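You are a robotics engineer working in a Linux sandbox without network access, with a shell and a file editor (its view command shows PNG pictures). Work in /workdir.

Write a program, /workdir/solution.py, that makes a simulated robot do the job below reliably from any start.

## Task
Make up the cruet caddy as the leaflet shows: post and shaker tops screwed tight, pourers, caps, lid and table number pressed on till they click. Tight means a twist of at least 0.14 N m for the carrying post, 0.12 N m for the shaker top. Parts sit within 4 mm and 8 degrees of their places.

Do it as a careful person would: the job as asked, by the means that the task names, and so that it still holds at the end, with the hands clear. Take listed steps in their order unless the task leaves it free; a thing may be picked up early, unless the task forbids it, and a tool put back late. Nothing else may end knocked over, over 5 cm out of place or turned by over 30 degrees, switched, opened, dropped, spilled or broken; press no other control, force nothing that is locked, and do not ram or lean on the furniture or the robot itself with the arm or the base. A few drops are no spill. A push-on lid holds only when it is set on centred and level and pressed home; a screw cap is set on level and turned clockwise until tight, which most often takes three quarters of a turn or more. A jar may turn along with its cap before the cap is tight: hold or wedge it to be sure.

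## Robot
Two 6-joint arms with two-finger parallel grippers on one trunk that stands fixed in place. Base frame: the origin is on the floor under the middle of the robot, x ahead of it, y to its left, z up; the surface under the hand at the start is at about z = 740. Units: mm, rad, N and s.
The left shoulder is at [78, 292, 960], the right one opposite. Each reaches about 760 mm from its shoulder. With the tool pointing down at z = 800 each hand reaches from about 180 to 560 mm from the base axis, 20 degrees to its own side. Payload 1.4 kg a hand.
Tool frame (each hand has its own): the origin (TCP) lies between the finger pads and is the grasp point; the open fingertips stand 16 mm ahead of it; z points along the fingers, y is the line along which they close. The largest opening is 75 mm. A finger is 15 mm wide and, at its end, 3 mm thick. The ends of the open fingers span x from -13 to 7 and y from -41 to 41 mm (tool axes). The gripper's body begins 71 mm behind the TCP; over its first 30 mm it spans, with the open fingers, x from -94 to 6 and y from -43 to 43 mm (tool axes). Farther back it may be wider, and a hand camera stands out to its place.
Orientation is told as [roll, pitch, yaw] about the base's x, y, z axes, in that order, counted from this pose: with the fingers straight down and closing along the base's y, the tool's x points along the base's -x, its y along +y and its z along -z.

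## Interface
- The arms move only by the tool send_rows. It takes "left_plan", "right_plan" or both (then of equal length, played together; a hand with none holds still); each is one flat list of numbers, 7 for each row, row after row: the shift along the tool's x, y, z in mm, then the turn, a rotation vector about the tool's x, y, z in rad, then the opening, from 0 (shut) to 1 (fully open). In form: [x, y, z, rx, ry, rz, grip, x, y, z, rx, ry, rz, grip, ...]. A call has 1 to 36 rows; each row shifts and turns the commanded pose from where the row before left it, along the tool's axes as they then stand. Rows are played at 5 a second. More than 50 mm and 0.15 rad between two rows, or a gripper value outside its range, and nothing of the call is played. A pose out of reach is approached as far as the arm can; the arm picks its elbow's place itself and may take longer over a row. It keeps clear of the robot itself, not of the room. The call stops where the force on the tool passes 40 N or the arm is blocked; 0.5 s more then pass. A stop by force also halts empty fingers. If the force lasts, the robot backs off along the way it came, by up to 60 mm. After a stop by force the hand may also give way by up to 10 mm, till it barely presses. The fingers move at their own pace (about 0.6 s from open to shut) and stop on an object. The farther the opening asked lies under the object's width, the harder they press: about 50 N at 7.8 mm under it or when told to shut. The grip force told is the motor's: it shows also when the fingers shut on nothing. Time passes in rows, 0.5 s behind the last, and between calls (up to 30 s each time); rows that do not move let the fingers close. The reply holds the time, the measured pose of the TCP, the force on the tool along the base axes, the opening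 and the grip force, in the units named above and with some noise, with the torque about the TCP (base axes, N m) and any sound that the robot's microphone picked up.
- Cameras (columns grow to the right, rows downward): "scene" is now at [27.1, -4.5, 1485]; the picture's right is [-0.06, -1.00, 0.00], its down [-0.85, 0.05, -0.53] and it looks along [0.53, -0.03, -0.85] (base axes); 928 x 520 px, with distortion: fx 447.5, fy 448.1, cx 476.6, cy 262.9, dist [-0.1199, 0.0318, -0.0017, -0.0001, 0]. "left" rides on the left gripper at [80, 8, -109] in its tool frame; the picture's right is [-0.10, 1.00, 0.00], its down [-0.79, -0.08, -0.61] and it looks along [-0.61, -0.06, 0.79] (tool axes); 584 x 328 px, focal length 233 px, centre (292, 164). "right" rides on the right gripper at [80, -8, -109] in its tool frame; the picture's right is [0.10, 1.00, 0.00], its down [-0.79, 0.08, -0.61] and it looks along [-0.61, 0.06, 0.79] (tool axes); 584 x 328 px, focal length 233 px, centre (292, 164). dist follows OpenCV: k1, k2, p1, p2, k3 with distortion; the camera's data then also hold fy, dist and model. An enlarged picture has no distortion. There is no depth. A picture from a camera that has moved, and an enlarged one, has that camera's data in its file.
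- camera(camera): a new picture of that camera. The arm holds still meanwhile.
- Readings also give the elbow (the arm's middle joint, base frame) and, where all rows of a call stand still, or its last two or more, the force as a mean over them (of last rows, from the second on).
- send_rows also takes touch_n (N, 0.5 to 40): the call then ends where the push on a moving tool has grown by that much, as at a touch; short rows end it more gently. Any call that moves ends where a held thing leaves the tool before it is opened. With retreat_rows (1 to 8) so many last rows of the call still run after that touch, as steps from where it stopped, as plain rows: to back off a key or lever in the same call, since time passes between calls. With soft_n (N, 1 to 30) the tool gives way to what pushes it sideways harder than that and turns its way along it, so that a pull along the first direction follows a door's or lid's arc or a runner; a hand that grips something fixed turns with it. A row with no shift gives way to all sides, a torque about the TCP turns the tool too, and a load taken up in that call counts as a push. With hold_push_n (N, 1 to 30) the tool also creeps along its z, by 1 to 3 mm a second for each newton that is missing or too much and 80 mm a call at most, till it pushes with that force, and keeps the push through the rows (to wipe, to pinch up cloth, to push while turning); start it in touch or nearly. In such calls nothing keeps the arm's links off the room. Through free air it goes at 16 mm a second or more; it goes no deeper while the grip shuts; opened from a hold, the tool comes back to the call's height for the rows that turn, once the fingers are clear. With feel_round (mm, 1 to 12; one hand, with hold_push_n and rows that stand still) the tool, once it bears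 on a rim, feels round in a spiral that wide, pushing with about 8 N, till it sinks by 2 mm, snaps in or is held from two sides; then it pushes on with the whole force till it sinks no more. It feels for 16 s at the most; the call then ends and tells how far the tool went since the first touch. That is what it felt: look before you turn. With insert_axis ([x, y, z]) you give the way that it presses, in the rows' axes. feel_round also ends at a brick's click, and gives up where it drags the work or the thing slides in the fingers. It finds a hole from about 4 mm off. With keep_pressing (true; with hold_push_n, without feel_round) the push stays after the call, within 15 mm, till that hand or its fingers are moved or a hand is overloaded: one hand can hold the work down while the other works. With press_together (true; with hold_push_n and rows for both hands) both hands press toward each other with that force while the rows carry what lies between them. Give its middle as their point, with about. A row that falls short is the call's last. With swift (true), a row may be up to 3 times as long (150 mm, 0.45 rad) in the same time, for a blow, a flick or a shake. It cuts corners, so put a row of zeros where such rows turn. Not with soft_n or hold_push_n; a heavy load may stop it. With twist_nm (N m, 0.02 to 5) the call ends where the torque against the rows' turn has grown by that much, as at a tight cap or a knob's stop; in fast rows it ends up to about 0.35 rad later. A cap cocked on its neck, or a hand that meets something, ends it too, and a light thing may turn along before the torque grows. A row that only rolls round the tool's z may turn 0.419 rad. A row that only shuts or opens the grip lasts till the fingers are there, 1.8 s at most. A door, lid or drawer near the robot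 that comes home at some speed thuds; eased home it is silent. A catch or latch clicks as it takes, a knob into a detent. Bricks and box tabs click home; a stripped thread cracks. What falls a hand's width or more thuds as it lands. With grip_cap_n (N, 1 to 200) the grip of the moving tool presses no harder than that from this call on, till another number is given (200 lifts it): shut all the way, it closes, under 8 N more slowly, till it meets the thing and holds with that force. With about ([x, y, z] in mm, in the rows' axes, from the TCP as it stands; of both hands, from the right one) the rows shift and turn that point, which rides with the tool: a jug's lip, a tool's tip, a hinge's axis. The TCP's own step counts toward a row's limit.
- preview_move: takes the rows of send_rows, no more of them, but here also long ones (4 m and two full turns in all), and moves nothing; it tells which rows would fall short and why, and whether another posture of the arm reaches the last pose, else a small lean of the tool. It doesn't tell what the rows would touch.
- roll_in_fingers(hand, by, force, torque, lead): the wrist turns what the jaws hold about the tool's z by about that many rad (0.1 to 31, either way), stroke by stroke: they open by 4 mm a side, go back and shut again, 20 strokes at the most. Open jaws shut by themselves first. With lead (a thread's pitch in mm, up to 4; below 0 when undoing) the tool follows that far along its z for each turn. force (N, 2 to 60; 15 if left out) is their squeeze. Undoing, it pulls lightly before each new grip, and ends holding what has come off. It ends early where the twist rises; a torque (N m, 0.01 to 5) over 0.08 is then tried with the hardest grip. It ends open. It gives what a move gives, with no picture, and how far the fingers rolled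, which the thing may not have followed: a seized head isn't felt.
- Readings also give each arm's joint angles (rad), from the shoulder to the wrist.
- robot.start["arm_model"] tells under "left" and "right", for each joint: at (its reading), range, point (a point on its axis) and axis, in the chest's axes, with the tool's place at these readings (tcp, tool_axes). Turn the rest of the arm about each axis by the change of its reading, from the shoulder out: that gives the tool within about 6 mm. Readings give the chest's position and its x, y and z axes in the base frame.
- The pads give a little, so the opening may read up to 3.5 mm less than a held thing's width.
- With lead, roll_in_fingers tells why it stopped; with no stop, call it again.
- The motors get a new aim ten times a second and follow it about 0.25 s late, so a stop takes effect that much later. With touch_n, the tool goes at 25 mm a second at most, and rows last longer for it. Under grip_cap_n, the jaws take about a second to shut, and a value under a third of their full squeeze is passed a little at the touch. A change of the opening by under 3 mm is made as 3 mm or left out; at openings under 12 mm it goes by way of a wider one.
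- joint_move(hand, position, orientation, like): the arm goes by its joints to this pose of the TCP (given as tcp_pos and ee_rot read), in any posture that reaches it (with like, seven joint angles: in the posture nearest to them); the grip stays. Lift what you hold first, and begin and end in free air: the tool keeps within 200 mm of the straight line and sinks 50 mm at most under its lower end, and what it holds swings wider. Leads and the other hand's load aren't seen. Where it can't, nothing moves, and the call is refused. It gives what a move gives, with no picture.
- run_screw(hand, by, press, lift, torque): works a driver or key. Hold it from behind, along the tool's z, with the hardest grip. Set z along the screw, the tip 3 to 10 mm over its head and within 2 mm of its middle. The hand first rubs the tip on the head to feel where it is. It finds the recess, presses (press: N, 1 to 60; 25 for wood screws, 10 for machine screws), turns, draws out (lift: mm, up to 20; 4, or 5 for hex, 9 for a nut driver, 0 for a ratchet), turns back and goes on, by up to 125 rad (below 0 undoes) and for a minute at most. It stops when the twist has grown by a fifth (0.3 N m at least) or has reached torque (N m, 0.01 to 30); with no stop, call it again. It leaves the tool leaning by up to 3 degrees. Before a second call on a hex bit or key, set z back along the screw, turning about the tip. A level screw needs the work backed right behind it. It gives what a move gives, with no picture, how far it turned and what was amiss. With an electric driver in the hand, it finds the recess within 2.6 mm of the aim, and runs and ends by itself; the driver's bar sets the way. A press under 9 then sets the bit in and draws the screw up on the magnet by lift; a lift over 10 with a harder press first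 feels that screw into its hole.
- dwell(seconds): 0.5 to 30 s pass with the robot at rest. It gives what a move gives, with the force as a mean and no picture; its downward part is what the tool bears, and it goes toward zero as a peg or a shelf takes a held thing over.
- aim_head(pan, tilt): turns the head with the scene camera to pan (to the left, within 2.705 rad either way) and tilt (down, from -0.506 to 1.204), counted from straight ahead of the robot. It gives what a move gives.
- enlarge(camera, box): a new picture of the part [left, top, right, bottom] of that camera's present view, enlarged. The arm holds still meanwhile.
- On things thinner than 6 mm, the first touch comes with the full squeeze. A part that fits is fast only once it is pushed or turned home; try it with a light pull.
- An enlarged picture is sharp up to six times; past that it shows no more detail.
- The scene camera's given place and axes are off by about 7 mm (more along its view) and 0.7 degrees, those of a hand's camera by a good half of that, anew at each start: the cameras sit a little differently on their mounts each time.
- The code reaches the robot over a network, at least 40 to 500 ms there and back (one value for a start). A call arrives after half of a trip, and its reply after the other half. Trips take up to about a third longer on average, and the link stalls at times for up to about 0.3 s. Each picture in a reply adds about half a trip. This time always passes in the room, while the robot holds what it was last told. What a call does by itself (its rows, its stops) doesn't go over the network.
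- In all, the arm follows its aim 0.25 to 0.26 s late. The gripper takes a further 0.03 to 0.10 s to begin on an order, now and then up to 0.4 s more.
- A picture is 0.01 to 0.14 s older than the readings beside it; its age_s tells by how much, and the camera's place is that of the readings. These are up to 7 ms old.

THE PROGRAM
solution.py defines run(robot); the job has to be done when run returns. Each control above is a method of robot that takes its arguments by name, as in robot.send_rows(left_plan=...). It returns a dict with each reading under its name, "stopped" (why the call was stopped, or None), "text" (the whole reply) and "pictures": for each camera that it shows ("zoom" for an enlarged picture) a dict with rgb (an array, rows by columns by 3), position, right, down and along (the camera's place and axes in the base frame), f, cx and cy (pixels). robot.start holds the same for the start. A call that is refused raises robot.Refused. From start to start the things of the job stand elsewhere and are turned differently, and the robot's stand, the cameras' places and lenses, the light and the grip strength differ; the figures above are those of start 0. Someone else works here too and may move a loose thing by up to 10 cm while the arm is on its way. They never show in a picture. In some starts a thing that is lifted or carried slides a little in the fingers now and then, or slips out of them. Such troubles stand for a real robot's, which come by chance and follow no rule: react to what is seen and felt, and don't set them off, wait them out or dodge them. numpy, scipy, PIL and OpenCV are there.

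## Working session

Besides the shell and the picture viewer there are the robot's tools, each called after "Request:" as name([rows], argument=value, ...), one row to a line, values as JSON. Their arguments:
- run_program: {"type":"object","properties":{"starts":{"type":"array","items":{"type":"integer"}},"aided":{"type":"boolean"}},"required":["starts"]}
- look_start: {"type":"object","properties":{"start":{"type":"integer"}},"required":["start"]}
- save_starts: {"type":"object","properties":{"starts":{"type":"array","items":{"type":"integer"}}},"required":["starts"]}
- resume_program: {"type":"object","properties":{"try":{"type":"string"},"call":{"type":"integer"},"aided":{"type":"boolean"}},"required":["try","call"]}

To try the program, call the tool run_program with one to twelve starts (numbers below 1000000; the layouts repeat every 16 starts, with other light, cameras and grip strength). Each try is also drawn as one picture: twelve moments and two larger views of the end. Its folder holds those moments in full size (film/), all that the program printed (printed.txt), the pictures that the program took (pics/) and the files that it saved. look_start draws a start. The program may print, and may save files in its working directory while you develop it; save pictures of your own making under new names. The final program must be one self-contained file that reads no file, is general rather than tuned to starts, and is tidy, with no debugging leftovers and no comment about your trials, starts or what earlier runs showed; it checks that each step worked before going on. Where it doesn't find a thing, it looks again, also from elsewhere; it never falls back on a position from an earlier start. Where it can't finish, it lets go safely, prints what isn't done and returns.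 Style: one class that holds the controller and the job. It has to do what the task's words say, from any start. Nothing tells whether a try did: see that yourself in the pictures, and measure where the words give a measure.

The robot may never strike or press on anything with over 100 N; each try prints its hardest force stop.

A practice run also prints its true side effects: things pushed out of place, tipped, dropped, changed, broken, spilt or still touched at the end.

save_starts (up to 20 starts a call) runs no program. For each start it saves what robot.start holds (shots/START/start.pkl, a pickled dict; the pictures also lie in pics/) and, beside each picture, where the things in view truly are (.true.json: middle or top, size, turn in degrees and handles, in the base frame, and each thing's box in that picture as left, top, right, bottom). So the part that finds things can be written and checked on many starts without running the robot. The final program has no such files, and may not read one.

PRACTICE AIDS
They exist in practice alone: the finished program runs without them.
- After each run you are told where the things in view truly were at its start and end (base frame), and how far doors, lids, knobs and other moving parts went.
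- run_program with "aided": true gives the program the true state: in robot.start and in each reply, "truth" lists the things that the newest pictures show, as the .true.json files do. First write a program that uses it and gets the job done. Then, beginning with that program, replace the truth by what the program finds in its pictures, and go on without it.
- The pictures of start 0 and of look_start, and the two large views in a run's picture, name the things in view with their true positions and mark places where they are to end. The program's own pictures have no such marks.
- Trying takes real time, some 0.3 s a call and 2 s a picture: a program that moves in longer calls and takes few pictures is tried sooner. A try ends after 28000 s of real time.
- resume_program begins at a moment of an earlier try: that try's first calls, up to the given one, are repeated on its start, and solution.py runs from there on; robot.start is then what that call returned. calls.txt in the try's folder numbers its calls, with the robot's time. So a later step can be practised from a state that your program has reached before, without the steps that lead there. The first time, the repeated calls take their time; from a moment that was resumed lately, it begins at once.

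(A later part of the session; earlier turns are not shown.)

```bash
cd /workdir && cat src/f_belief.py src/g_motion.py
```

```text
KINDS = {name: name.split()[0] for name in (
    "block", "oil", "vinegar", "pot", "pepper", "lid", "menu", "holder", "leaflet", "stand", "post", "salt", "napkins",
    "number", "pourer 1", "pourer 2", "top 1", "top 2", "cap 1", "cap 2")}
LOCAL_STRAY = spread(1.0, 0.25)
MOUNT_DOUBT = spread(3.6, 0.35)
BLOCK_SLIDE = spread([1, 1, 0], [0, 0, 0.4])


class Setback(Exception):
    """A step did not work; the text says how."""


class CruetCaddy:
    """The controller and the job.

    One Kalman filter holds the errors of the scene camera, of both arms with their cameras, and of
    every thing's pose. Each outline that is found in a picture corrects all of them together.
    """

    def __init__(self, robot):
        self.robot, self.things, self.handled = robot, {}, set()
        self.hand, self.clicked, self.span, self.floor = "left", False, (0.0, 0.0), TABLE
        self.target, self.shunned = None, []
        self.seats = {name: Record(base=base, place=np.array(place, float), entry=entry, turned=0.0, tight=False, done=False)
                      for name, (base, place, entry) in SEATS.items()}
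        self.random = np.random.default_rng(0)
        sizes = {"scene": 6, **dict.fromkeys(KINDS, 6)}
        for hand in SIDES:
            sizes.update({hand: len(STRAY_SIZES), hand + " local": 6, hand + " mount": 6})
        ends = np.cumsum(list(sizes.values()))
        self.slots = {name: slice(end - size, end) for (name, size), end in zip(sizes.items(), ends)}
        self.doubt = np.zeros((ends[-1], ends[-1]))
        self.scene_error, self.corrected = np.zeros(6), np.zeros(ends[-1])
        self.loosen("scene", spread(6, 0.6))
        self.cameras = {camera: plain_view(camera, picture) for camera, picture in robot.start["pictures"].items()}
        self.arms = {}
        for hand, side in SIDES.items():
            reading = read_tool(robot.start, hand)
            self.arms[hand] = Record(side=side, reading=reading, aim=reading, held=None, opening=FULLY_OPEN,
                                     width=robot.start[hand + "_width"], given_mount=inverse(reading) @ self.cameras[hand].given)
            self.unlearn(hand)

    # ---- The filter ---------------------------------------------------------------------------

    def own(self, name):
        """Picks one body's errors out of all."""
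        return np.eye(len(self.doubt))[self.slots[name]]

    def loosen(self, name, noise):
        self.doubt[self.slots[name], self.slots[name]] += noise

    def redefine(self, name, slopes, noise):
        """A body's errors are from now on these slopes of all errors, and some noise of their own."""
        self.doubt[self.slots[name]] = slopes @ self.doubt
        self.doubt[:, self.slots[name]] = self.doubt @ slopes.T
        self.loosen(name, noise)

    def unlearn(self, hand):
        """Drops what is known of an arm's errors."""
        arm = self.arms[hand]
        arm.stray, arm.local, arm.mount = np.zeros(len(STRAY_SIZES)), np.zeros(6), arm.given_mount
        for name, noise in (hand, np.diag(STRAY_SIZES ** 2)), (hand + " local", LOCAL_STRAY), (hand + " mount", MOUNT_DOUBT):
            self.redefine(name, 0 * self.own(name), noise)

    def stray(self, hand, readings):
        arm = self.arms[hand]
        return stray_slopes(arm.side, readings) @ arm.stray + arm.local

    def tool(self, hand):
        """Where the tool truly is."""
        return nudged(self.arms[hand].reading, self.stray(hand, self.arms[hand].reading))

    def reading_for(self, hand, tools, rounds=3):
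        readings = tools
        for _ in range(rounds):
            readings = nudged(tools, -self.stray(hand, readings))
        return readings

    def tool_slopes(self, hand):
        arm = self.arms[hand]
        return stray_slopes(arm.side, arm.reading) @ self.own(hand) + self.own(hand + " local")

    def thing_slopes(self, thing):
        if thing.hand is None:
            return self.own(thing.name)
        tool = self.tool(thing.hand)
        slopes = lever(tool, thing.pose) @ self.tool_slopes(thing.hand)
        return slopes + in_axes(tool) @ self.own(thing.name) if thing.name in KINDS else slopes

    def thing_pose(self, thing):
        thing = self.things.get(thing.name, thing)
        return thing.pose if thing.hand is None else self.tool(thing.hand) @ thing.in_hand

    def view_pose(self, view):
        if view.camera == "scene":
            return view.given @ nudged(np.eye(4), self.scene_error)
        return self.tool(view.camera) @ self.arms[view.camera].mount

    def view_slopes(self, view):
        if view.camera == "scene":
            return in_axes(view.given) @ self.own("scene")
        tool = self.tool(view.camera)
        return (lever(tool, view.pose) @ self.tool_slopes(view.camera)
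                + in_axes(tool) @ self.own(view.camera + " mount"))

    def correct(self, change):
        self.corrected = self.corrected + change
        self.scene_error += change[self.slots["scene"]]
        for hand, arm in self.arms.items():
            arm.stray += change[self.slots[hand]]
            arm.local += change[self.slots[hand + " local"]]
            arm.mount = nudged(arm.mount, change[self.slots[hand + " mount"]])
        for name, thing in self.things.items():
            if thing.hand is None:
                thing.pose = nudged(thing.pose, change[self.slots[name]])
            else:
                thing.in_hand = nudged(thing.in_hand, change[self.slots[name]])
                thing.pose = self.thing_pose(thing)

    def stack_on(self, base):
        """A thing and all that rests on it."""
        return [base] + [thing for other in self.things.values() if other.base == base.name
                         for thing in self.stack_on(other)]

    def jostle(self, base, noise):
        """A thing may have moved by this noise, with all that rests on it."""
        slopes = sum(self.own(thing.name).T @ lever(base.pose, thing.pose) for thing in self.stack_on(base))
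        self.doubt += slopes @ noise @ slopes.T

    def put(self, name, pose, noise, base=None):
        """Notes a thing at rest, as sure as the noise and the named thing that it rests on."""
        thing = self.things.setdefault(name, Record(name=name, kind=KINDS[name], shape=SHAPES[KINDS[name]], lead=0.0))
        thing.pose, thing.rest, thing.hand, thing.base = pose, pose, None, base
        slopes = lever(self.things[base].pose, pose) @ self.own(base) if base else 0 * self.own(name)
        self.redefine(name, slopes, noise)
        return thing

    def fingers(self, hand):
        return Record(name=hand + " fingers", kind="fingers", shape=hand_shape(self.arms[hand].width),
                      pose=self.tool(hand), hand=hand, in_hand=np.eye(4))

    # ---- Looking ------------------------------------------------------------------------------

    def note_reading(self, hand, reading):
        arm = self.arms[hand]
        kept = np.exp(-max(way_length(arm.reading, reading) - 0.5, 0) / 300)
        strain = np.ptp(overstretch(arm.side, np.array([arm.reading, reading])))
        arm.reading, arm.local = reading, arm.local * kept
        if kept < 1:
            self.redefine(hand + " local", kept * self.own(hand + " local"), (1 - kept ** 2 + strain ** 2) * LOCAL_STRAY)
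        if arm.held:
            arm.held.pose = self.thing_pose(arm.held)

    def call(self, control, **arguments):
        """Calls the robot and notes its readings."""
        reply = getattr(self.robot, control)(**arguments)
        for hand, arm in self.arms.items():
            if hand + "_tcp_pos" in reply:
                self.note_reading(hand, read_tool(reply, hand))
                arm.width = reply[hand + "_width"]
        self.clicked |= "snap" in str(reply.get("heard"))
        return reply

    def whole_view(self, camera):
        """What a camera would take in now."""
        return changed(self.cameras[camera], pose=self.view_pose(self.cameras[camera]))

    def picture(self, camera, points=None, most=6.0):
        """A new view of a camera, enlarged round the points if any are given."""
        if points is None:
            picture = self.call("camera", camera=camera)["pictures"][camera]
        else:
            box = box_round(self.whole_view(camera), points, most)
            picture = self.call("enlarge", camera=camera, box=box)["pictures"]["zoom"]
        view = plain_view(camera, picture)
        if camera in SIDES:
            self.note_reading(camera, view.given @ inverse(self.arms[camera].given_mount))
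        view.pose = self.view_pose(view)
        return view

    def overview(self, zoom, height):
        """The scene camera's view of the whole table and so many mm over its far side, enlarged."""
        whole = self.whole_view("scene")
        corners = np.array([(x, y, z) for x, z in ((170, TABLE), (840, TABLE + height)) for y in (-720, 720)], float)
        points = np.concatenate([corners, corners * [1, 0, 1]])
        pixels, size = raw_pixels(whole, points), np.floor(whole.size / zoom)
        counts = np.ceil(1.06 * np.ptp(pixels, axis=0) / size).astype(int)
        lows = product(*[np.linspace(*ends) for ends in zip(pixels.min(0), pixels.max(0) - size, counts)])
        replies = [self.call("enlarge", camera="scene", box=np.floor([*low, *(low + size)]).tolist()) for low in lows]
        return pieced([plain_view("scene", reply["pictures"]["zoom"]) for reply in replies], whole, points, zoom)

    def blockers(self, view):
        """All that may stand in the way of a view."""
        limbs = [Record(name=hand + " arm", balls=limb_balls(SIDES[hand], self.tool(hand)))
                 for hand in SIDES if hand != view.camera]
        return [*self.things.values(), *(self.fingers(hand) for hand in SIDES), *limbs]

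    def sight(self, view, thing):
        """Fits a thing in a view, within what the filter allows; nothing is noted yet."""
        view.pose = self.view_pose(view)
        thing = changed(thing, pose=self.thing_pose(thing))
        slopes = self.thing_slopes(thing) - lever(view.pose, thing.pose) @ self.view_slopes(view)
        floor = shape_doubt(view, thing)
        view.levels = {factor: changed(level, pose=view.pose) for factor, level in view.levels.items()}
        thing = changed(thing, slopes=slopes, spread=slopes @ self.doubt @ slopes.T + floor, floor=floor)
        return find(view, thing, self.blockers(view))

    def accept(self, view, found):
        """Corrects the filter by a fit."""
        seen, applied = inverse(view.pose) @ found.pose, np.zeros(len(self.doubt))
        cross = self.doubt @ found.slopes.T
        damping = np.linalg.inv(np.eye(6) + found.information @ (found.slopes @ cross + found.floor))
        for _ in range(3):
            miss = step_between(self.thing_pose(found), self.view_pose(view) @ seen) + found.slopes @ applied
            change = cross @ damping @ (found.pull + found.information @ miss)
            self.correct(change - applied)
            applied = change
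        self.doubt -= cross @ damping @ found.information @ cross.T
        self.doubt = (self.doubt + self.doubt.T) / 2
        view.pose = self.view_pose(view)

    def observe(self, view, thing):
        found = self.sight(view, thing)
        if found and found.support > 0.5 and found.surprise < 30:
            self.accept(view, found)

    # ---- Moving -------------------------------------------------------------------------------

    def play(self, hand, aims, **options):
        """Sends the rows that take the arm's aim through these poses, and returns the last reply."""
        arm = self.arms[hand]
        for part in np.array_split(within_reach(arm.side, np.array(aims)), (len(aims) + 35) // 36):
            steps = step_between(np.eye(4), inverse(np.array([arm.aim, *part[:-1]])) @ part)
            steps /= np.max([np.linalg.norm(steps[:, :3], axis=1) / 49.9, np.linalg.norm(steps[:, 3:], axis=1) / 0.149,
                             np.ones(len(steps))], 0)[:, None]
            rows = np.c_[steps, np.full(len(part), arm.opening / FULLY_OPEN)]
            reply = self.call("send_rows", **{hand + "_plan": rows.ravel().tolist()}, **options)
            if reply["stopped"]:
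                arm.aim = arm.reading
                self.call("dwell", seconds=0.5)
                break
            for step in steps:
                arm.aim = arm.aim @ nudged(np.eye(4), step)
        if arm.held:
            self.mind_load(arm, arm.held)
        return reply

    def mind_load(self, arm, thing):
        """Tells from the opening whether the load is gone, or has slid down till the pads hold a thinner piece."""
        if arm.width < 1.3:
            arm.held = None
            self.put(thing.name, thing.rest, spread([3, 3, 0.3], [0.2, 0.2, 4]))
            raise Setback(f"the {thing.name} slipped out of the fingers")
        if is_turned(thing) and arm.width < thing.gripped - 2.5:
            holds = inverse(self.tool(thing.hand)) @ shift(np.outer(np.arange(60), -Z)) @ thing.pose
            misses = np.abs(girth(thing.shape, inverse(holds)) - arm.width - 0.7)
            thing.in_hand, thing.gripped = holds[np.maximum(misses, 1.5).argmin()], arm.width
            thing.pose = self.thing_pose(thing)
            self.unsettle(thing, 4)
            raise Setback(f"the {thing.name} has slid in the fingers")

    def width_at(self, hand, thing):
        """How wide a thing is where a hand's pads are."""
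        return float(girth(thing.shape, inverse(thing.pose) @ self.tool(hand)))

    def follow(self, hand, way, pace, force=np.zeros(3), **options):
        """Moves the true tool along a way, aiming ahead by the joints' friction and by a force to push with."""
        arm = self.arms[hand]
        readings = self.reading_for(hand, way)
        readings[0] = arm.reading
        readings = np.array([arm.reading, *paced(arm.side, readings, pace)])
        joints = stray_slopes(arm.side, readings)[..., :6]
        damped = np.linalg.pinv(joints * ROW_WEIGHTS[:, None], rcond=1e-3) * ROW_WEIGHTS
        leads = [damped[0] @ step_between(arm.reading, arm.aim)]
        for slopes, step in zip(damped[1:], step_between(readings[:-1], readings[1:])):
            leads.append(np.clip(leads[-1] + 5 * slopes @ step, -FRICTION, FRICTION))
        aims = bent(arm.side, readings, leads + leads_for_push(arm.side, readings, PINCH, force))[1:]
        reply = self.play(hand, aims, **options)
        if len(aims) > 3 and not (force.any() or options or reply["stopped"]):
            miss = step_between(readings[-1], arm.reading)
            arm.aim = nudged(arm.aim, miss * np.clip(way_length(readings[-1], arm.reading) / 6, 0.3, 1))
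        return reply

    def glide(self, hand, target, pace=14.0, **options):
        return self.follow(hand, straight(self.tool(hand), target), pace, **options)

    def settle(self, hand, target, point=np.zeros(3), within=0.6):
        """Corrects the tool's place till a point of its frame is where the target pose wants it."""
        arm = self.arms[hand]
        for _ in range(5):
            step = step_between(self.tool(hand) @ shift(point), target @ shift(point))
            if np.linalg.norm(step[:3] * [1, 1, 0.4]) < within and np.linalg.norm(step[3:]) < DEG:
                return
            step[3:] *= np.linalg.norm(step[3:]) > 0.5 * DEG and way_length(arm.reading, arm.aim) < 12
            self.play(hand, [nudged(arm.aim @ shift(point), step) @ shift(-point)])

    def lower(self, hand, target, point, steered):
        """Steps down to the target, steering over the first mm, till it bears; tells the height that is left."""
        arm = self.arms[hand]
        gap = lambda: step_between(self.tool(hand) @ shift(point), target @ shift(point))
        height, sunk, least, push = -gap()[2], 0.0, 5.0, 0.0
        while -gap()[2] > 0.7 and sunk - (height + gap()[2]) < 6:
            step = gap() * 0.7 * (height + gap()[2] < steered)
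            step[3:] = 0
            step[2] = -1.5 if height + gap()[2] < steered + 3 else -2.5
            sunk -= step[2]
            reply = self.play(hand, [nudged(arm.aim, step)])
            push = reply[hand + "_force"][2]
            least = min(least, push)
            if reply["stopped"] or push > max(least, 0) + 9:
                break
        return FLEX * max(push - 8, 0) - gap()[2]

    def bear(self, hand, rest, point, force):
        """Eases the aim to where a point of the tool, held at a reading, pushes with a force."""
        arm = self.arms[hand]
        aim = bent(arm.side, rest, leads_for_push(arm.side, rest, point, force))
        return self.play(hand, straight(arm.aim, aim)[1:])

    def ease(self, hand):
        """Takes the push off."""
        self.bear(hand, self.arms[hand].reading, PINCH, np.zeros(3))

    def press(self, hand, point, most):
        """Pushes straight down, ever harder till it clicks, and eases off."""
        arm = self.arms[hand]
        rest = arm.reading
        for force in np.arange(6, most + 10, 4):
            if self.clicked:
                break
            reply = self.bear(hand, rest, point, -force * Z)
            if reply["stopped"] or reply[hand + "_force"][2] > most or way_length(rest, arm.reading) > 14 + force:
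                break
        self.bear(hand, rest, point, np.zeros(3))

    def set_opening(self, hand, opening, **options):
        arm = self.arms[hand]
        arm.opening = float(np.clip(opening, 0, FULLY_OPEN))
        return self.play(hand, [arm.aim], **options)

    def room(self, hand, tools):
        """The gap from an arm and its load to everything else, at each pose; none beyond the arm's reach."""
        arm = self.arms[hand]
        centres, radii = arm_balls(arm.side, tools, max(arm.width, arm.opening))
        if arm.held:
            balls = shape_balls(arm.held.shape)
            centres = np.concatenate([centres, carry(tools @ arm.held.in_hand, balls[:, :3])], 1)
            radii = np.r_[radii, balls[:, 3]]
        gaps = gap_to([thing for thing in self.things.values() if thing.hand != hand], centres, radii, 50.0)
        other = OTHER[hand]
        near, sizes = arm_balls(SIDES[other], self.tool(other)[None], self.arms[other].width)
        apart = gaps_between(centres[:, radii > 5], radii[radii > 5], near[0, sizes > 5], sizes[sizes > 5])
        gaps = np.min([gaps, (centres[..., 2] - radii).min(-1) - self.floor, apart - 12], 0)
        least = min(leeway(arm.side, arm.reading) - 0.02, 0)
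        return np.where(leeway(arm.side, self.reading_for(hand, tools, 2)) > least, gaps, -np.inf)

    def unease(self, hand, tools):
        return awkwardness(SIDES[hand], self.reading_for(hand, tools, 2))

    def leg(self, hand, start, end):
        """The way between two poses; a load that is upright at both stays so."""
        arm = self.arms[hand]
        way = swing(arm.side, start, end)
        if arm.held and min((pose @ arm.held.in_hand)[2, 2] for pose in (start, end)) > 0.99:
            way[1:-1] = levelled(way[1:-1] @ arm.held.in_hand) @ inverse(arm.held.in_hand)
        return way

    def vias(self, hand, start, goal, margin):
        """Random free poses to go by: off the direct way, then off it with any load aslant, then near its ends."""
        chosen = []
        for way, up, lean in ((self.leg(hand, start, goal), 260, 0.0), (swing(SIDES[hand], start, goal), 200, 0.3),
                              (np.array([start, goal]), 110, 0.5)):
            moves = self.random.uniform([-170, -110, 0, -lean, -lean, -0.6], [70, 110, up, lean, lean, 0.6], (150, 6))
            poses = nudged(way[self.random.integers(len(way), size=len(moves))], moves)
            chosen.append(poses[self.room(hand, poses) > margin + 4][:20])
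        return np.concatenate(chosen)

    def find_way(self, hand, goal, margin):
        """The shortest way found that keeps the margin; near its ends and straight up from them it may keep less."""
        ends, load = np.array([self.tool(hand), goal]), self.arms[hand].held
        lifts, gaps = shift(np.outer([0, 30, 60, 100, 140, 190], Z)), self.room(hand, ends) - 1
        nodes = np.concatenate([lifts @ ends[0], lifts @ goal, self.vias(hand, *ends, margin)])
        lengths = way_length(nodes[:, None], nodes[None]) + 40 + 40 * self.unease(hand, nodes)
        if load and is_upright(load):
            lengths += 1000 * angle_between((nodes @ load.in_hand)[:, :3, 2], Z)
        lengths[:, self.room(hand, nodes) < min(margin, *gaps)] = 0
        ways, last = {}, len(lifts)
        for _ in range(300):
            before = dijkstra(lengths, indices=0, return_predecessors=True)[1]
            if before[last] < 0:
                return None
            chain = [last]
            while chain[0] != 0:
                chain.insert(0, before[chain[0]])
            for i, j in zip(chain, chain[1:]):
                if (i, j) not in ways:
                    upward = i // last == j // last < 2
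                    way = ways[i, j] = (straight(nodes[i], nodes[j]) if upward else self.leg(hand, nodes[i], nodes[j]))[1:]
                    needs = gaps[i // last] if upward else (gaps + 0.25 * way_length(way[:, None], ends)).min(1)
                    if not np.all(self.room(hand, way) > np.minimum(needs, margin)):
                        lengths[i, j] = lengths[j, i] = 0
                        break
            else:
                return np.concatenate([ends[:1]] + [ways[pair] for pair in zip(chain, chain[1:])])
        return None

    def edge_away(self, hand):
        """Moves a hand that is hemmed in to the roomiest pose nearby."""
        start = self.tool(hand)
        ends = nudged(start, self.random.uniform(-1, 1, (200, 6)) * [50, 50, 35, 0.15, 0.15, 0.15] + np.r_[15 * Z, 0 * Z])
        worths = self.room(hand, ends) + 60 * np.minimum(leeway(SIDES[hand], self.reading_for(hand, ends, 2)), 0.3)
        need = min(self.room(hand, start[None])[0] - 1.5, 6)
        for end in ends[np.argsort(-worths)]:
            if self.room(hand, straight(start, end)).min() > need:
                return self.glide(hand, end, 6.0)

    def travel(self, hand, goal):
        """Goes to a pose by the roomiest way, slowly where it is narrow."""
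        self.hand = hand
        for margin in (30, 20, 13, 8, 5):
            if margin < 15 and self.room(hand, self.tool(hand)[None])[0] < 15:
                self.edge_away(hand)
            way = self.find_way(hand, goal, margin)
            if way is not None:
                paces = self.room(hand, way[1:]) / (1.2 + overstretch(SIDES[hand], self.reading_for(hand, way[1:])))
                paces = np.clip(minimum_filter(paces, 5), 8, 26 if self.arms[hand].held else 40)
                if self.follow(hand, way, paces)["stopped"] or way_length(self.tool(hand), goal) > 40:
                    raise Setback(f"the {hand} arm did not get where it was going")
                return
        raise Setback(f"no free way for the {hand} arm")

    def is_parked(self, hand):
        return np.linalg.norm((self.arms[hand].reading - parked_tool(SIDES[hand]))[:3, 3]) < 40

    def park(self, hand):
        """Takes a hand aside, out of the head's view; a load stays upright."""
        home, load = parked_tool(SIDES[hand]), self.arms[hand].held
        if load and is_upright(load):
            homes = shift(home[:3, 3]) @ SPINS @ shift(-inverse(load.in_hand)[:3, 3]) @ inverse(load.in_hand)
            home = homes[leeway(SIDES[hand], homes).argmax()]
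        if not self.is_parked(hand):
            self.travel(hand, nudged(home, self.stray(hand, home)))
```

```bash
cd /workdir && cat src/i_look.py src/l_survey.py src/m_job.py
```

```text
    # ---- Keeping track ------------------------------------------------------------------------

    def close_up(self, camera, things, margin=8.0):
        """An enlarged view of the things, as far as they are in the camera's field."""
        points = np.concatenate([carry(thing.pose, box_corners(thing.shape.rim.min(0) - margin,
                                                               thing.shape.rim.max(0) + margin)) for thing in things])
        return self.picture(camera, points, 6.0 if camera == "scene" else 4.0)

    def shows(self, view, thing):
        """How many points of a thing's outline are in sight, and whether they are enough to go by."""
        view.pose = self.view_pose(view)
        count = len(contour(view, thing, self.blockers(view))[0])
        return count, count >= 20 and count > 0.3 * len(contour(view, thing)[0])

    def unsettle(self, thing, size, camera=None):
        """A thing may have slid by about so many mm: in the fingers, on what bears it, or over the table.

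        A hand on which its place in a camera's view depends may be a little off as well.
        """
        for hand in ({camera} ^ {thing.hand}) & set(SIDES) if camera else ():
            self.loosen(hand + " local", min(size / 2, 2) ** 2 * LOCAL_STRAY)
        if thing.hand:
            to_origin = lever(shift(PINCH), thing.in_hand)
            rocking = 0.1 if is_turned(thing) else 0.5
            noise = spread(size * np.array([0.5, 0.05, 0.7]), size * np.array([rocking, 1.2, rocking]))
            self.loosen(thing.name, to_origin @ noise @ to_origin.T)
        elif thing.base:
            self.jostle(thing, spread(0.5 * size, size))
        else:
            to_origin = lever(shift(carry(thing.pose, thing.shape.middle)), thing.pose)
            noise = spread([size, size, 0], [0, 0, size * min(60 / thing.shape.radius, 2.5)])
            self.jostle(thing, to_origin @ noise @ to_origin.T)

    def locate(self, view, thing, sizes=(0, 3, 12)):
        """Looks for a thing ever farther from its place; tells whether it is there, or None where it is hidden.

        Of a load, a clear glimpse between the fingers is enough.
        """
        (count, enough), doubt, best = self.shows(view, thing), self.doubt.copy(), Record(worth=0.45, size=None)
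        for rank, size in enumerate(sizes if enough else sizes[:bool(thing.hand) and count >= 10]):
            self.unsettle(thing, size, view.camera)
            found = self.sight(view, thing)
            self.doubt = doubt.copy()
            if found and found.surprise < 30 and found.support > (0.57 if enough else 0.75):
                worth = 0.35 + (found.support - 0.35) * min(1.1 * found.seen / count, 1) - 0.004 * found.surprise - 0.05 * rank
                best = changed(found, worth=worth, size=size) if worth > best.worth else best
            if best.worth > 0.68:
                break
        if best.size is None:
            return False if enough else None
        self.unsettle(thing, best.size, view.camera)
        self.accept(view, best)
        if thing.kind == "cap" and not (thing.hand or is_upright(thing)):
            self.weigh_ends(view, thing)
        return True

    def is_unmoved(self, view, thing):
        found = self.sight(view, thing)
        return found is not None and found.support > 0.65 and found.surprise < 15

    def weigh_ends(self, view, thing):
        """Adds to the lead that a lying cap's record has over the one turned end for end, and keeps the better."""
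        middle = shift(carry(thing.pose, thing.shape.middle))
        poses = thing.pose, middle @ turn(Z, np.pi) @ inverse(middle) @ thing.pose
        loose = spread([1.5, 1.5, 0.5], [0.1, 0.1, 5])
        same, other = (fit(view, changed(thing, pose=pose, spread=loose), self.blockers(view), pose, 8) for pose in poses)
        thing.lead += (same.support - other.support) * np.sqrt(same.seen)
        if thing.lead < 0:
            thing.pose, thing.rest, thing.lead = poses[1], poses[1], -thing.lead
            self.unsettle(thing, 1.0)
            self.observe(view, thing)

    def see_landmarks(self, view, names=("block",)):
        """Corrects the filter by those of the named things that are in sight; a moved block is followed."""
        for name in names:
            if name in self.things:
                self.locate(view, self.things[name], (0, 3))

    def viewpoints(self, hand, point, distances, margin):
        """Free tool poses that show a place from these distances, in many attitudes."""
        count, draw = 400, self.random.uniform
        facing = heading(point - arm_base(SIDES[hand])) + draw(-0.7, 0.7, count)
        tools = (shift(point) @ turn(Z, facing) @ leaning_tool(draw(-0.3, 1.0, count)) @ turn(Z, draw(-1, 1, count))
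                 @ shift(np.outer(draw(*distances, count), -Z)) @ turn(Y, draw(0, 0.3, count)))
        tools = tools[self.unease(hand, tools) < 1.5]
        return tools[self.room(hand, tools) > margin] if len(tools) else tools

    def hand_view(self, hand, tool):
        """What a hand's camera would take in with the tool at a pose."""
        return changed(self.cameras[hand], pose=tool @ self.arms[hand].mount)

    def go_to_see(self, points, needs, distances):
        """Brings a hand's camera to where it shows what is needed most; tells which of the points it shows."""
        best = Record(worth=0.0, seen=np.zeros(len(points), bool))
        for hand in SIDES:
            for tool in self.viewpoints(hand, np.average(points, 0, needs), distances, 35)[:25]:
                seen = in_sight(self.hand_view(hand, tool), points, self.things.values())
                if needs[seen].sum() > best.worth and not self.arms[hand].held:
                    best = Record(worth=needs[seen].sum(), hand=hand, tool=tool, seen=seen)
        if best.worth:
            self.park(OTHER[best.hand])
            self.travel(best.hand, best.tool)
        return best.seen

    def look_round(self, hand):
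        """Looks at the fingers, and at the block from the sides that tell most; counts the looks that found it."""
        block, fingers, found = self.things["block"], self.fingers(hand), 0
        self.observe(self.picture(hand, carry(fingers.pose, box_corners((-25, -55, -25), (10, 55, 25)))), fingers)
        for _ in range(5):
            tools = self.viewpoints(hand, carry(block.pose, BLOCK_TOP * Z), (120, 280), 48)
            if len(tools):
                slopes, slot = stray_slopes(SIDES[hand], tools), self.slots[hand]
                doubts = slopes @ self.doubt[slot, slot] @ np.swapaxes(slopes, 1, 2)
                gains = np.linalg.slogdet(doubts + LOCAL_STRAY)[1] - way_length(self.tool(hand), tools) / 200
                self.travel(hand, tools[gains.argmax()])
                found += bool(self.locate(self.picture(hand), block, (0,)))
        self.park(hand)
        return found

    def calibrate(self, hand):
        """Learns how an arm strays and where its camera sits; begins anew if the block has not stayed put."""
        for needed in (4, 4, 3, 0):
            self.unlearn(hand)
            doubt, corrected = self.doubt.copy(), self.corrected
            found, block = self.look_round(hand), self.things["block"]
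            if not needed or found >= needed and self.is_unmoved(self.close_up("scene", [block], 40), block):
                return
            self.correct(corrected - self.corrected)
            self.doubt = doubt
            self.take_stock(["block"])
            if "block" not in self.things:
                raise Setback("the block is not to be found")
    # ---- Searching ----------------------------------------------------------------------------

    def missing(self, names=KINDS):
        return [name for name in names if name not in self.things]

    def forget(self, thing):
        for part in self.stack_on(thing):
            del self.things[part.name]

    def has_room(self, thing):
        """Whether a thing could be there, or would stand in another."""
        balls = shape_balls(thing.shape)
        others = [other for other in self.things.values() if other.name != thing.name and other.hand is None]
        return gap_to(others, carry(thing.pose, balls[:, :3])[None], balls[:, 3])[0] > -min(thing.shape.radius / 3, 8)

    def detect(self, view, name, spots, cell):
        """Looks for a thing on the table round the spots, and notes it if it is found."""
        kind, blockers, best = KINDS[name], self.blockers(view), Record(worth=0.5 if name.startswith("pourer") else 0.58)
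        size = 3 + SHAPES[kind].radius / 20
        noise = spread([size, size, 0.1], [0.05, 0.05, 6])
        upset = name in self.handled and len(SHAPES[kind].cones) > 0
        for lying in (False, True) if upset else RESTS.get(kind) or (False,):
            model = Record(name=name, kind=kind, shape=SHAPES[kind], pose=resting(kind, lying))
            for pose in candidates(view, model, spots, cell, blockers):
                found = self.sight(view, self.put(name, pose, noise))
                del self.things[name]
                if found and found.seen >= 20 and self.has_room(found):
                    found.worth, found.start = likeness(view, found, blockers), pose
                    best = found if found.worth > best.worth else best
        if hasattr(best, "start"):
            self.put(name, best.start, noise)
            self.accept(view, best)

    def scan(self, view, spots, cell, names=KINDS):
        """Looks in a view for all that is missing; the post is in its stand at first, the menu in its holder."""
        seen = tones_at(view, (spots[:, None] + sunflower(12, 0, cell / 2)).reshape(-1, 3), self.blockers(view))
        if len(seen) < 12:
            return
        view.table = np.median(seen, axis=0)
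        for name in self.missing(names):
            partner, place = PARTNERS.get(name, (None, None))
            if partner in self.things and not self.handled & {name, partner}:
                thing = self.put(name, self.things[partner].pose @ shift(place), spread([0.8, 0.8, 0.3], 0.7), partner)
                if name == "holder":
                    thing.base, self.things[partner].base = None, name
                self.locate(view, thing, (0,))
            elif not partner or self.handled & {name, partner}:
                self.detect(view, name, spots, cell)

    def scan_table(self, names=KINDS):
        view = self.overview(3, 340)
        self.scan(view, table_grid(100), 100, names)
        return view

    def scan_block(self, view, names):
        """Looks for parts that may have come to lie on the block."""
        for name in self.missing(names):
            if name in self.handled and "block" in self.things and hasattr(view, "table"):
                spots = np.array(list(product((-90, -30, 30, 90), (-55, 0, 55), (BLOCK_TOP,))))
                self.detect(view, name, carry(self.things["block"].pose, spots), 60)

    def search(self, view, wanted):
        """Looks for the wanted things with the hands' cameras, first where the head's view shows least."""
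        heights = [SHAPES[KINDS[name]].height + BLOCK_TOP * (name in self.handled) for name in self.missing()]
        self.floor = TABLE + min(max(heights, default=0), 150)
        self.scan_block(view, wanted)
        things, points = list(self.things.values()), table_grid(25)
        reach = np.min([np.linalg.norm((points - arm_base(side))[:, :2], axis=1) for side in SIDES.values()], 0)
        points = points[(reach < 740) & (gap_to(things, points[:, None] + 8 * Z, 0.0) > 3)
                        & (np.abs(points[:, 1] - np.mean(self.span)) < np.ptp(self.span) / 2 + 120)
                        & in_sight(view, points, [thing for thing in things if thing.name == "leaflet"])]
        needs = np.where(in_sight(view, points + 8 * Z, self.blockers(view)), 0.1, 1.0)
        neighbours = np.linalg.norm(points[:, None] - points, axis=-1) < 110
        for _ in range(24):
            if not self.missing(wanted):
                break
            near = np.flatnonzero(neighbours[(neighbours @ needs).argmax()])
            seen = near[self.go_to_see(points[near] + 8 * Z, needs[near], (110, 330))]
            needs[near] *= 0.6
            if len(seen):
                self.see_landmarks(self.picture(self.hand), ("block", "stand", "menu", "napkins", "oil", "vinegar"))
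                view = self.picture(self.hand, np.concatenate([points[seen] - 20 * X, points[seen] + 60 * Z]), 3.0)
                self.scan(view, np.unique(np.round(points[seen] / 50), axis=0) * [50, 50, 0] + TABLE * Z, 55)
                self.scan_block(view, wanted)
                needs[seen] *= 0.1

    def survey(self):
        """Clears the head's view, finds the things and gets to know the arms."""
        for hand, side in SIDES.items():
            self.follow(hand, swing(side, self.tool(hand), parked_tool(side)), 40.0)
        self.call("aim_head", pan=0.0, tilt=0.92)
        self.cameras["scene"] = self.picture("scene")
        view = self.scan_table()
        if self.missing():
            view = self.scan_table()
        across = [thing.pose[1, 3] for thing in self.things.values()] or [0.0]
        self.span = min(across), max(across)
        self.search(view, ["block"])
        if "block" in self.things:
            for hand in SIDES:
                self.calibrate(hand)
            self.search(view, KINDS)
        self.floor = TABLE

    def take_stock(self, wanted):
        """With the hands parked, checks where the loose things are, and looks for any that are gone."""
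        for hand in SIDES:
            self.park(hand)
        view, gone = self.overview(2, 90), {}
        for thing in list(self.things.values()):
            if thing.name not in self.things or thing.hand or thing.name in SEATS and self.is_seated(thing.name):
                continue
            if thing.name not in wanted and self.is_unmoved(view, thing):
                continue
            sizes = (1, 4, 12, 40) if thing.name == "block" else (1, 4, 12)
            if self.locate(self.close_up("scene", [thing], 40), thing, sizes) is False:
                gone.update({part.name: part for part in self.stack_on(thing)})
                self.forget(thing)
                thing.base = None
        if gone or self.missing(wanted):
            view = self.scan_table([name for name in KINDS if name not in gone or not gone[name].base])
            for name, thing in gone.items():
                if thing.base in self.things and name not in self.things:
                    self.put(name, self.things[thing.base].pose @ inverse(gone[thing.base].pose) @ thing.pose,
                             spread(1, 1), thing.base)
                elif name not in self.things and name not in wanted:
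                    self.put(name, thing.pose, spread([5, 5, 0.1], [0.05, 0.05, 5]))
            self.search(view, wanted)
            self.floor = TABLE

    # ---- The job ------------------------------------------------------------------------------

    def bring(self, name, plan):
        """Moves a part as the plan says, step by step, till it is in its place or the plan is content."""
        for count in range(12):
            if count == 0 or name not in self.things or not self.things[name].hand:
                self.take_stock([name])
            if name not in self.things:
                raise Setback(f"the {name} is not to be found")
            thing, move = self.things[name], plan(name)
            if move is None:
                return
            if move.cost > 200:
                raise Setback(f"no hand can bring the {name} to its place")
            if move.to == "shove":
                self.shove(thing, move)
            elif not thing.hand:
                self.take(thing, move)
            elif move.to == "hand":
                self.hand_over(thing, move)
            elif move.to == "table":
                self.put_down(thing, move.goal)
            else:
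                return self.set_in_place(thing, move.goal)
        raise Setback(f"the {name} did not get to its place")

    def unload(self, thing):
        """Sets the load down on a free spot, or else where it came from."""
        move = self.best_stopover(thing, self.holds(thing, self.things), self.things)
        self.put_down(thing, move.goal if move.cost < np.inf else thing.rest)

    def recover(self, keep_load=False):
        """Takes the push off, lets go of what needn't be held and parks both hands."""
        self.floor = TABLE
        for hand, arm in [*self.arms.items()] * 3:
            try:
                if arm.held or not self.is_parked(hand):
                    self.ease(hand)
                    if arm.held and not keep_load:
                        self.unload(arm.held)
                    if not arm.held and arm.opening < arm.width:
                        self.set_opening(hand, arm.width + 11)
                    self.park(hand)
            except (Setback, self.robot.Refused) as setback:
                print(setback)

    def is_fast(self, name):
        kind = KINDS[name]
        return self.seats[name].tight if kind in THREADS else self.clicked or kind not in PRESSES

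    def mount(self, name):
        """Does all for one part, trying again in another way after a setback."""
        self.clicked, self.shunned, presses = False, [], 0
        for count in range(10):
            try:
                self.target, hand = None, self.hand
                if count in (3, 7) and not self.arms[hand].held:
                    self.take_stock(["block"])
                    self.calibrate(hand)
                if not self.is_seated(name):
                    self.bring(name, self.next_move)
                elif not self.is_fast(name) and KINDS[name] in THREADS:
                    self.screw(self.things[name])
                elif not self.is_fast(name):
                    presses += 1
                    self.press_home(self.things[name], gripped=presses % 3 == 0)
                self.inspect(self.things[name])
                if self.is_fast(name):
                    self.seats[name].done = True
                    return
            except (Setback, self.robot.Refused) as setback:
                print(f"{name}: {setback}")
                if self.target is not None:
                    self.shunned.append(self.target)
                self.recover(keep_load=len(self.shunned) % 2 == 1 or RESTS.get(KINDS[name]) == ())
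        self.recover()

    def attempt(self, step, *arguments):
        """Takes a step and tells whether it worked; if not, it says why and recovers."""
        try:
            step(*arguments)
            return True
        except (Setback, self.robot.Refused) as setback:
            print(setback)
            self.recover()
            return False

    def clear_corners(self):
        """Moves the empty block, and parts that the filled caddy would shut in, so that the hands get at everything."""
        block = self.things["block"]
        slide = self.best_drag(block) if len(self.stack_on(block)) == 1 else None
        if slide is not None:
            self.attempt(self.drag, block, slide)
        for name in self.seats:
            for _ in range(3):
                if name not in self.things or not self.early_move(name) or self.attempt(self.bring, name, self.early_move):
                    break

    def work_through(self):
        """Takes the leaflet's steps in their order, as far as each part gets to its place."""
        for step in STEPS:
            for name in self.arrange([name for name in step if not self.seats[name].done]):
                self.mount(name)
                if not self.is_seated(name):
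                    return

    def review(self):
        """Looks whether all that was done still holds."""
        self.attempt(self.take_stock, ["block"])
        for name, seat in self.seats.items():
            thing = self.things.get(name)
            if seat.done and thing and self.locate(self.close_up("scene", [thing], 15), thing, (0, 3)) is False:
                self.attempt(self.inspect, thing)
            seat.done = seat.done and self.is_seated(name)
            self.recover()

    def make_up(self):
        for _ in range(3):
            if self.attempt(self.survey):
                break
        undone = list(self.seats)
        for _ in range(2):
            if undone and "block" in self.things:
                self.clear_corners()
                self.work_through()
                self.recover()
                self.review()
                undone = [name for name, seat in self.seats.items() if not seat.done]
        print("Not done: " + ", ".join(undone) if undone else "The caddy is made up.")
```

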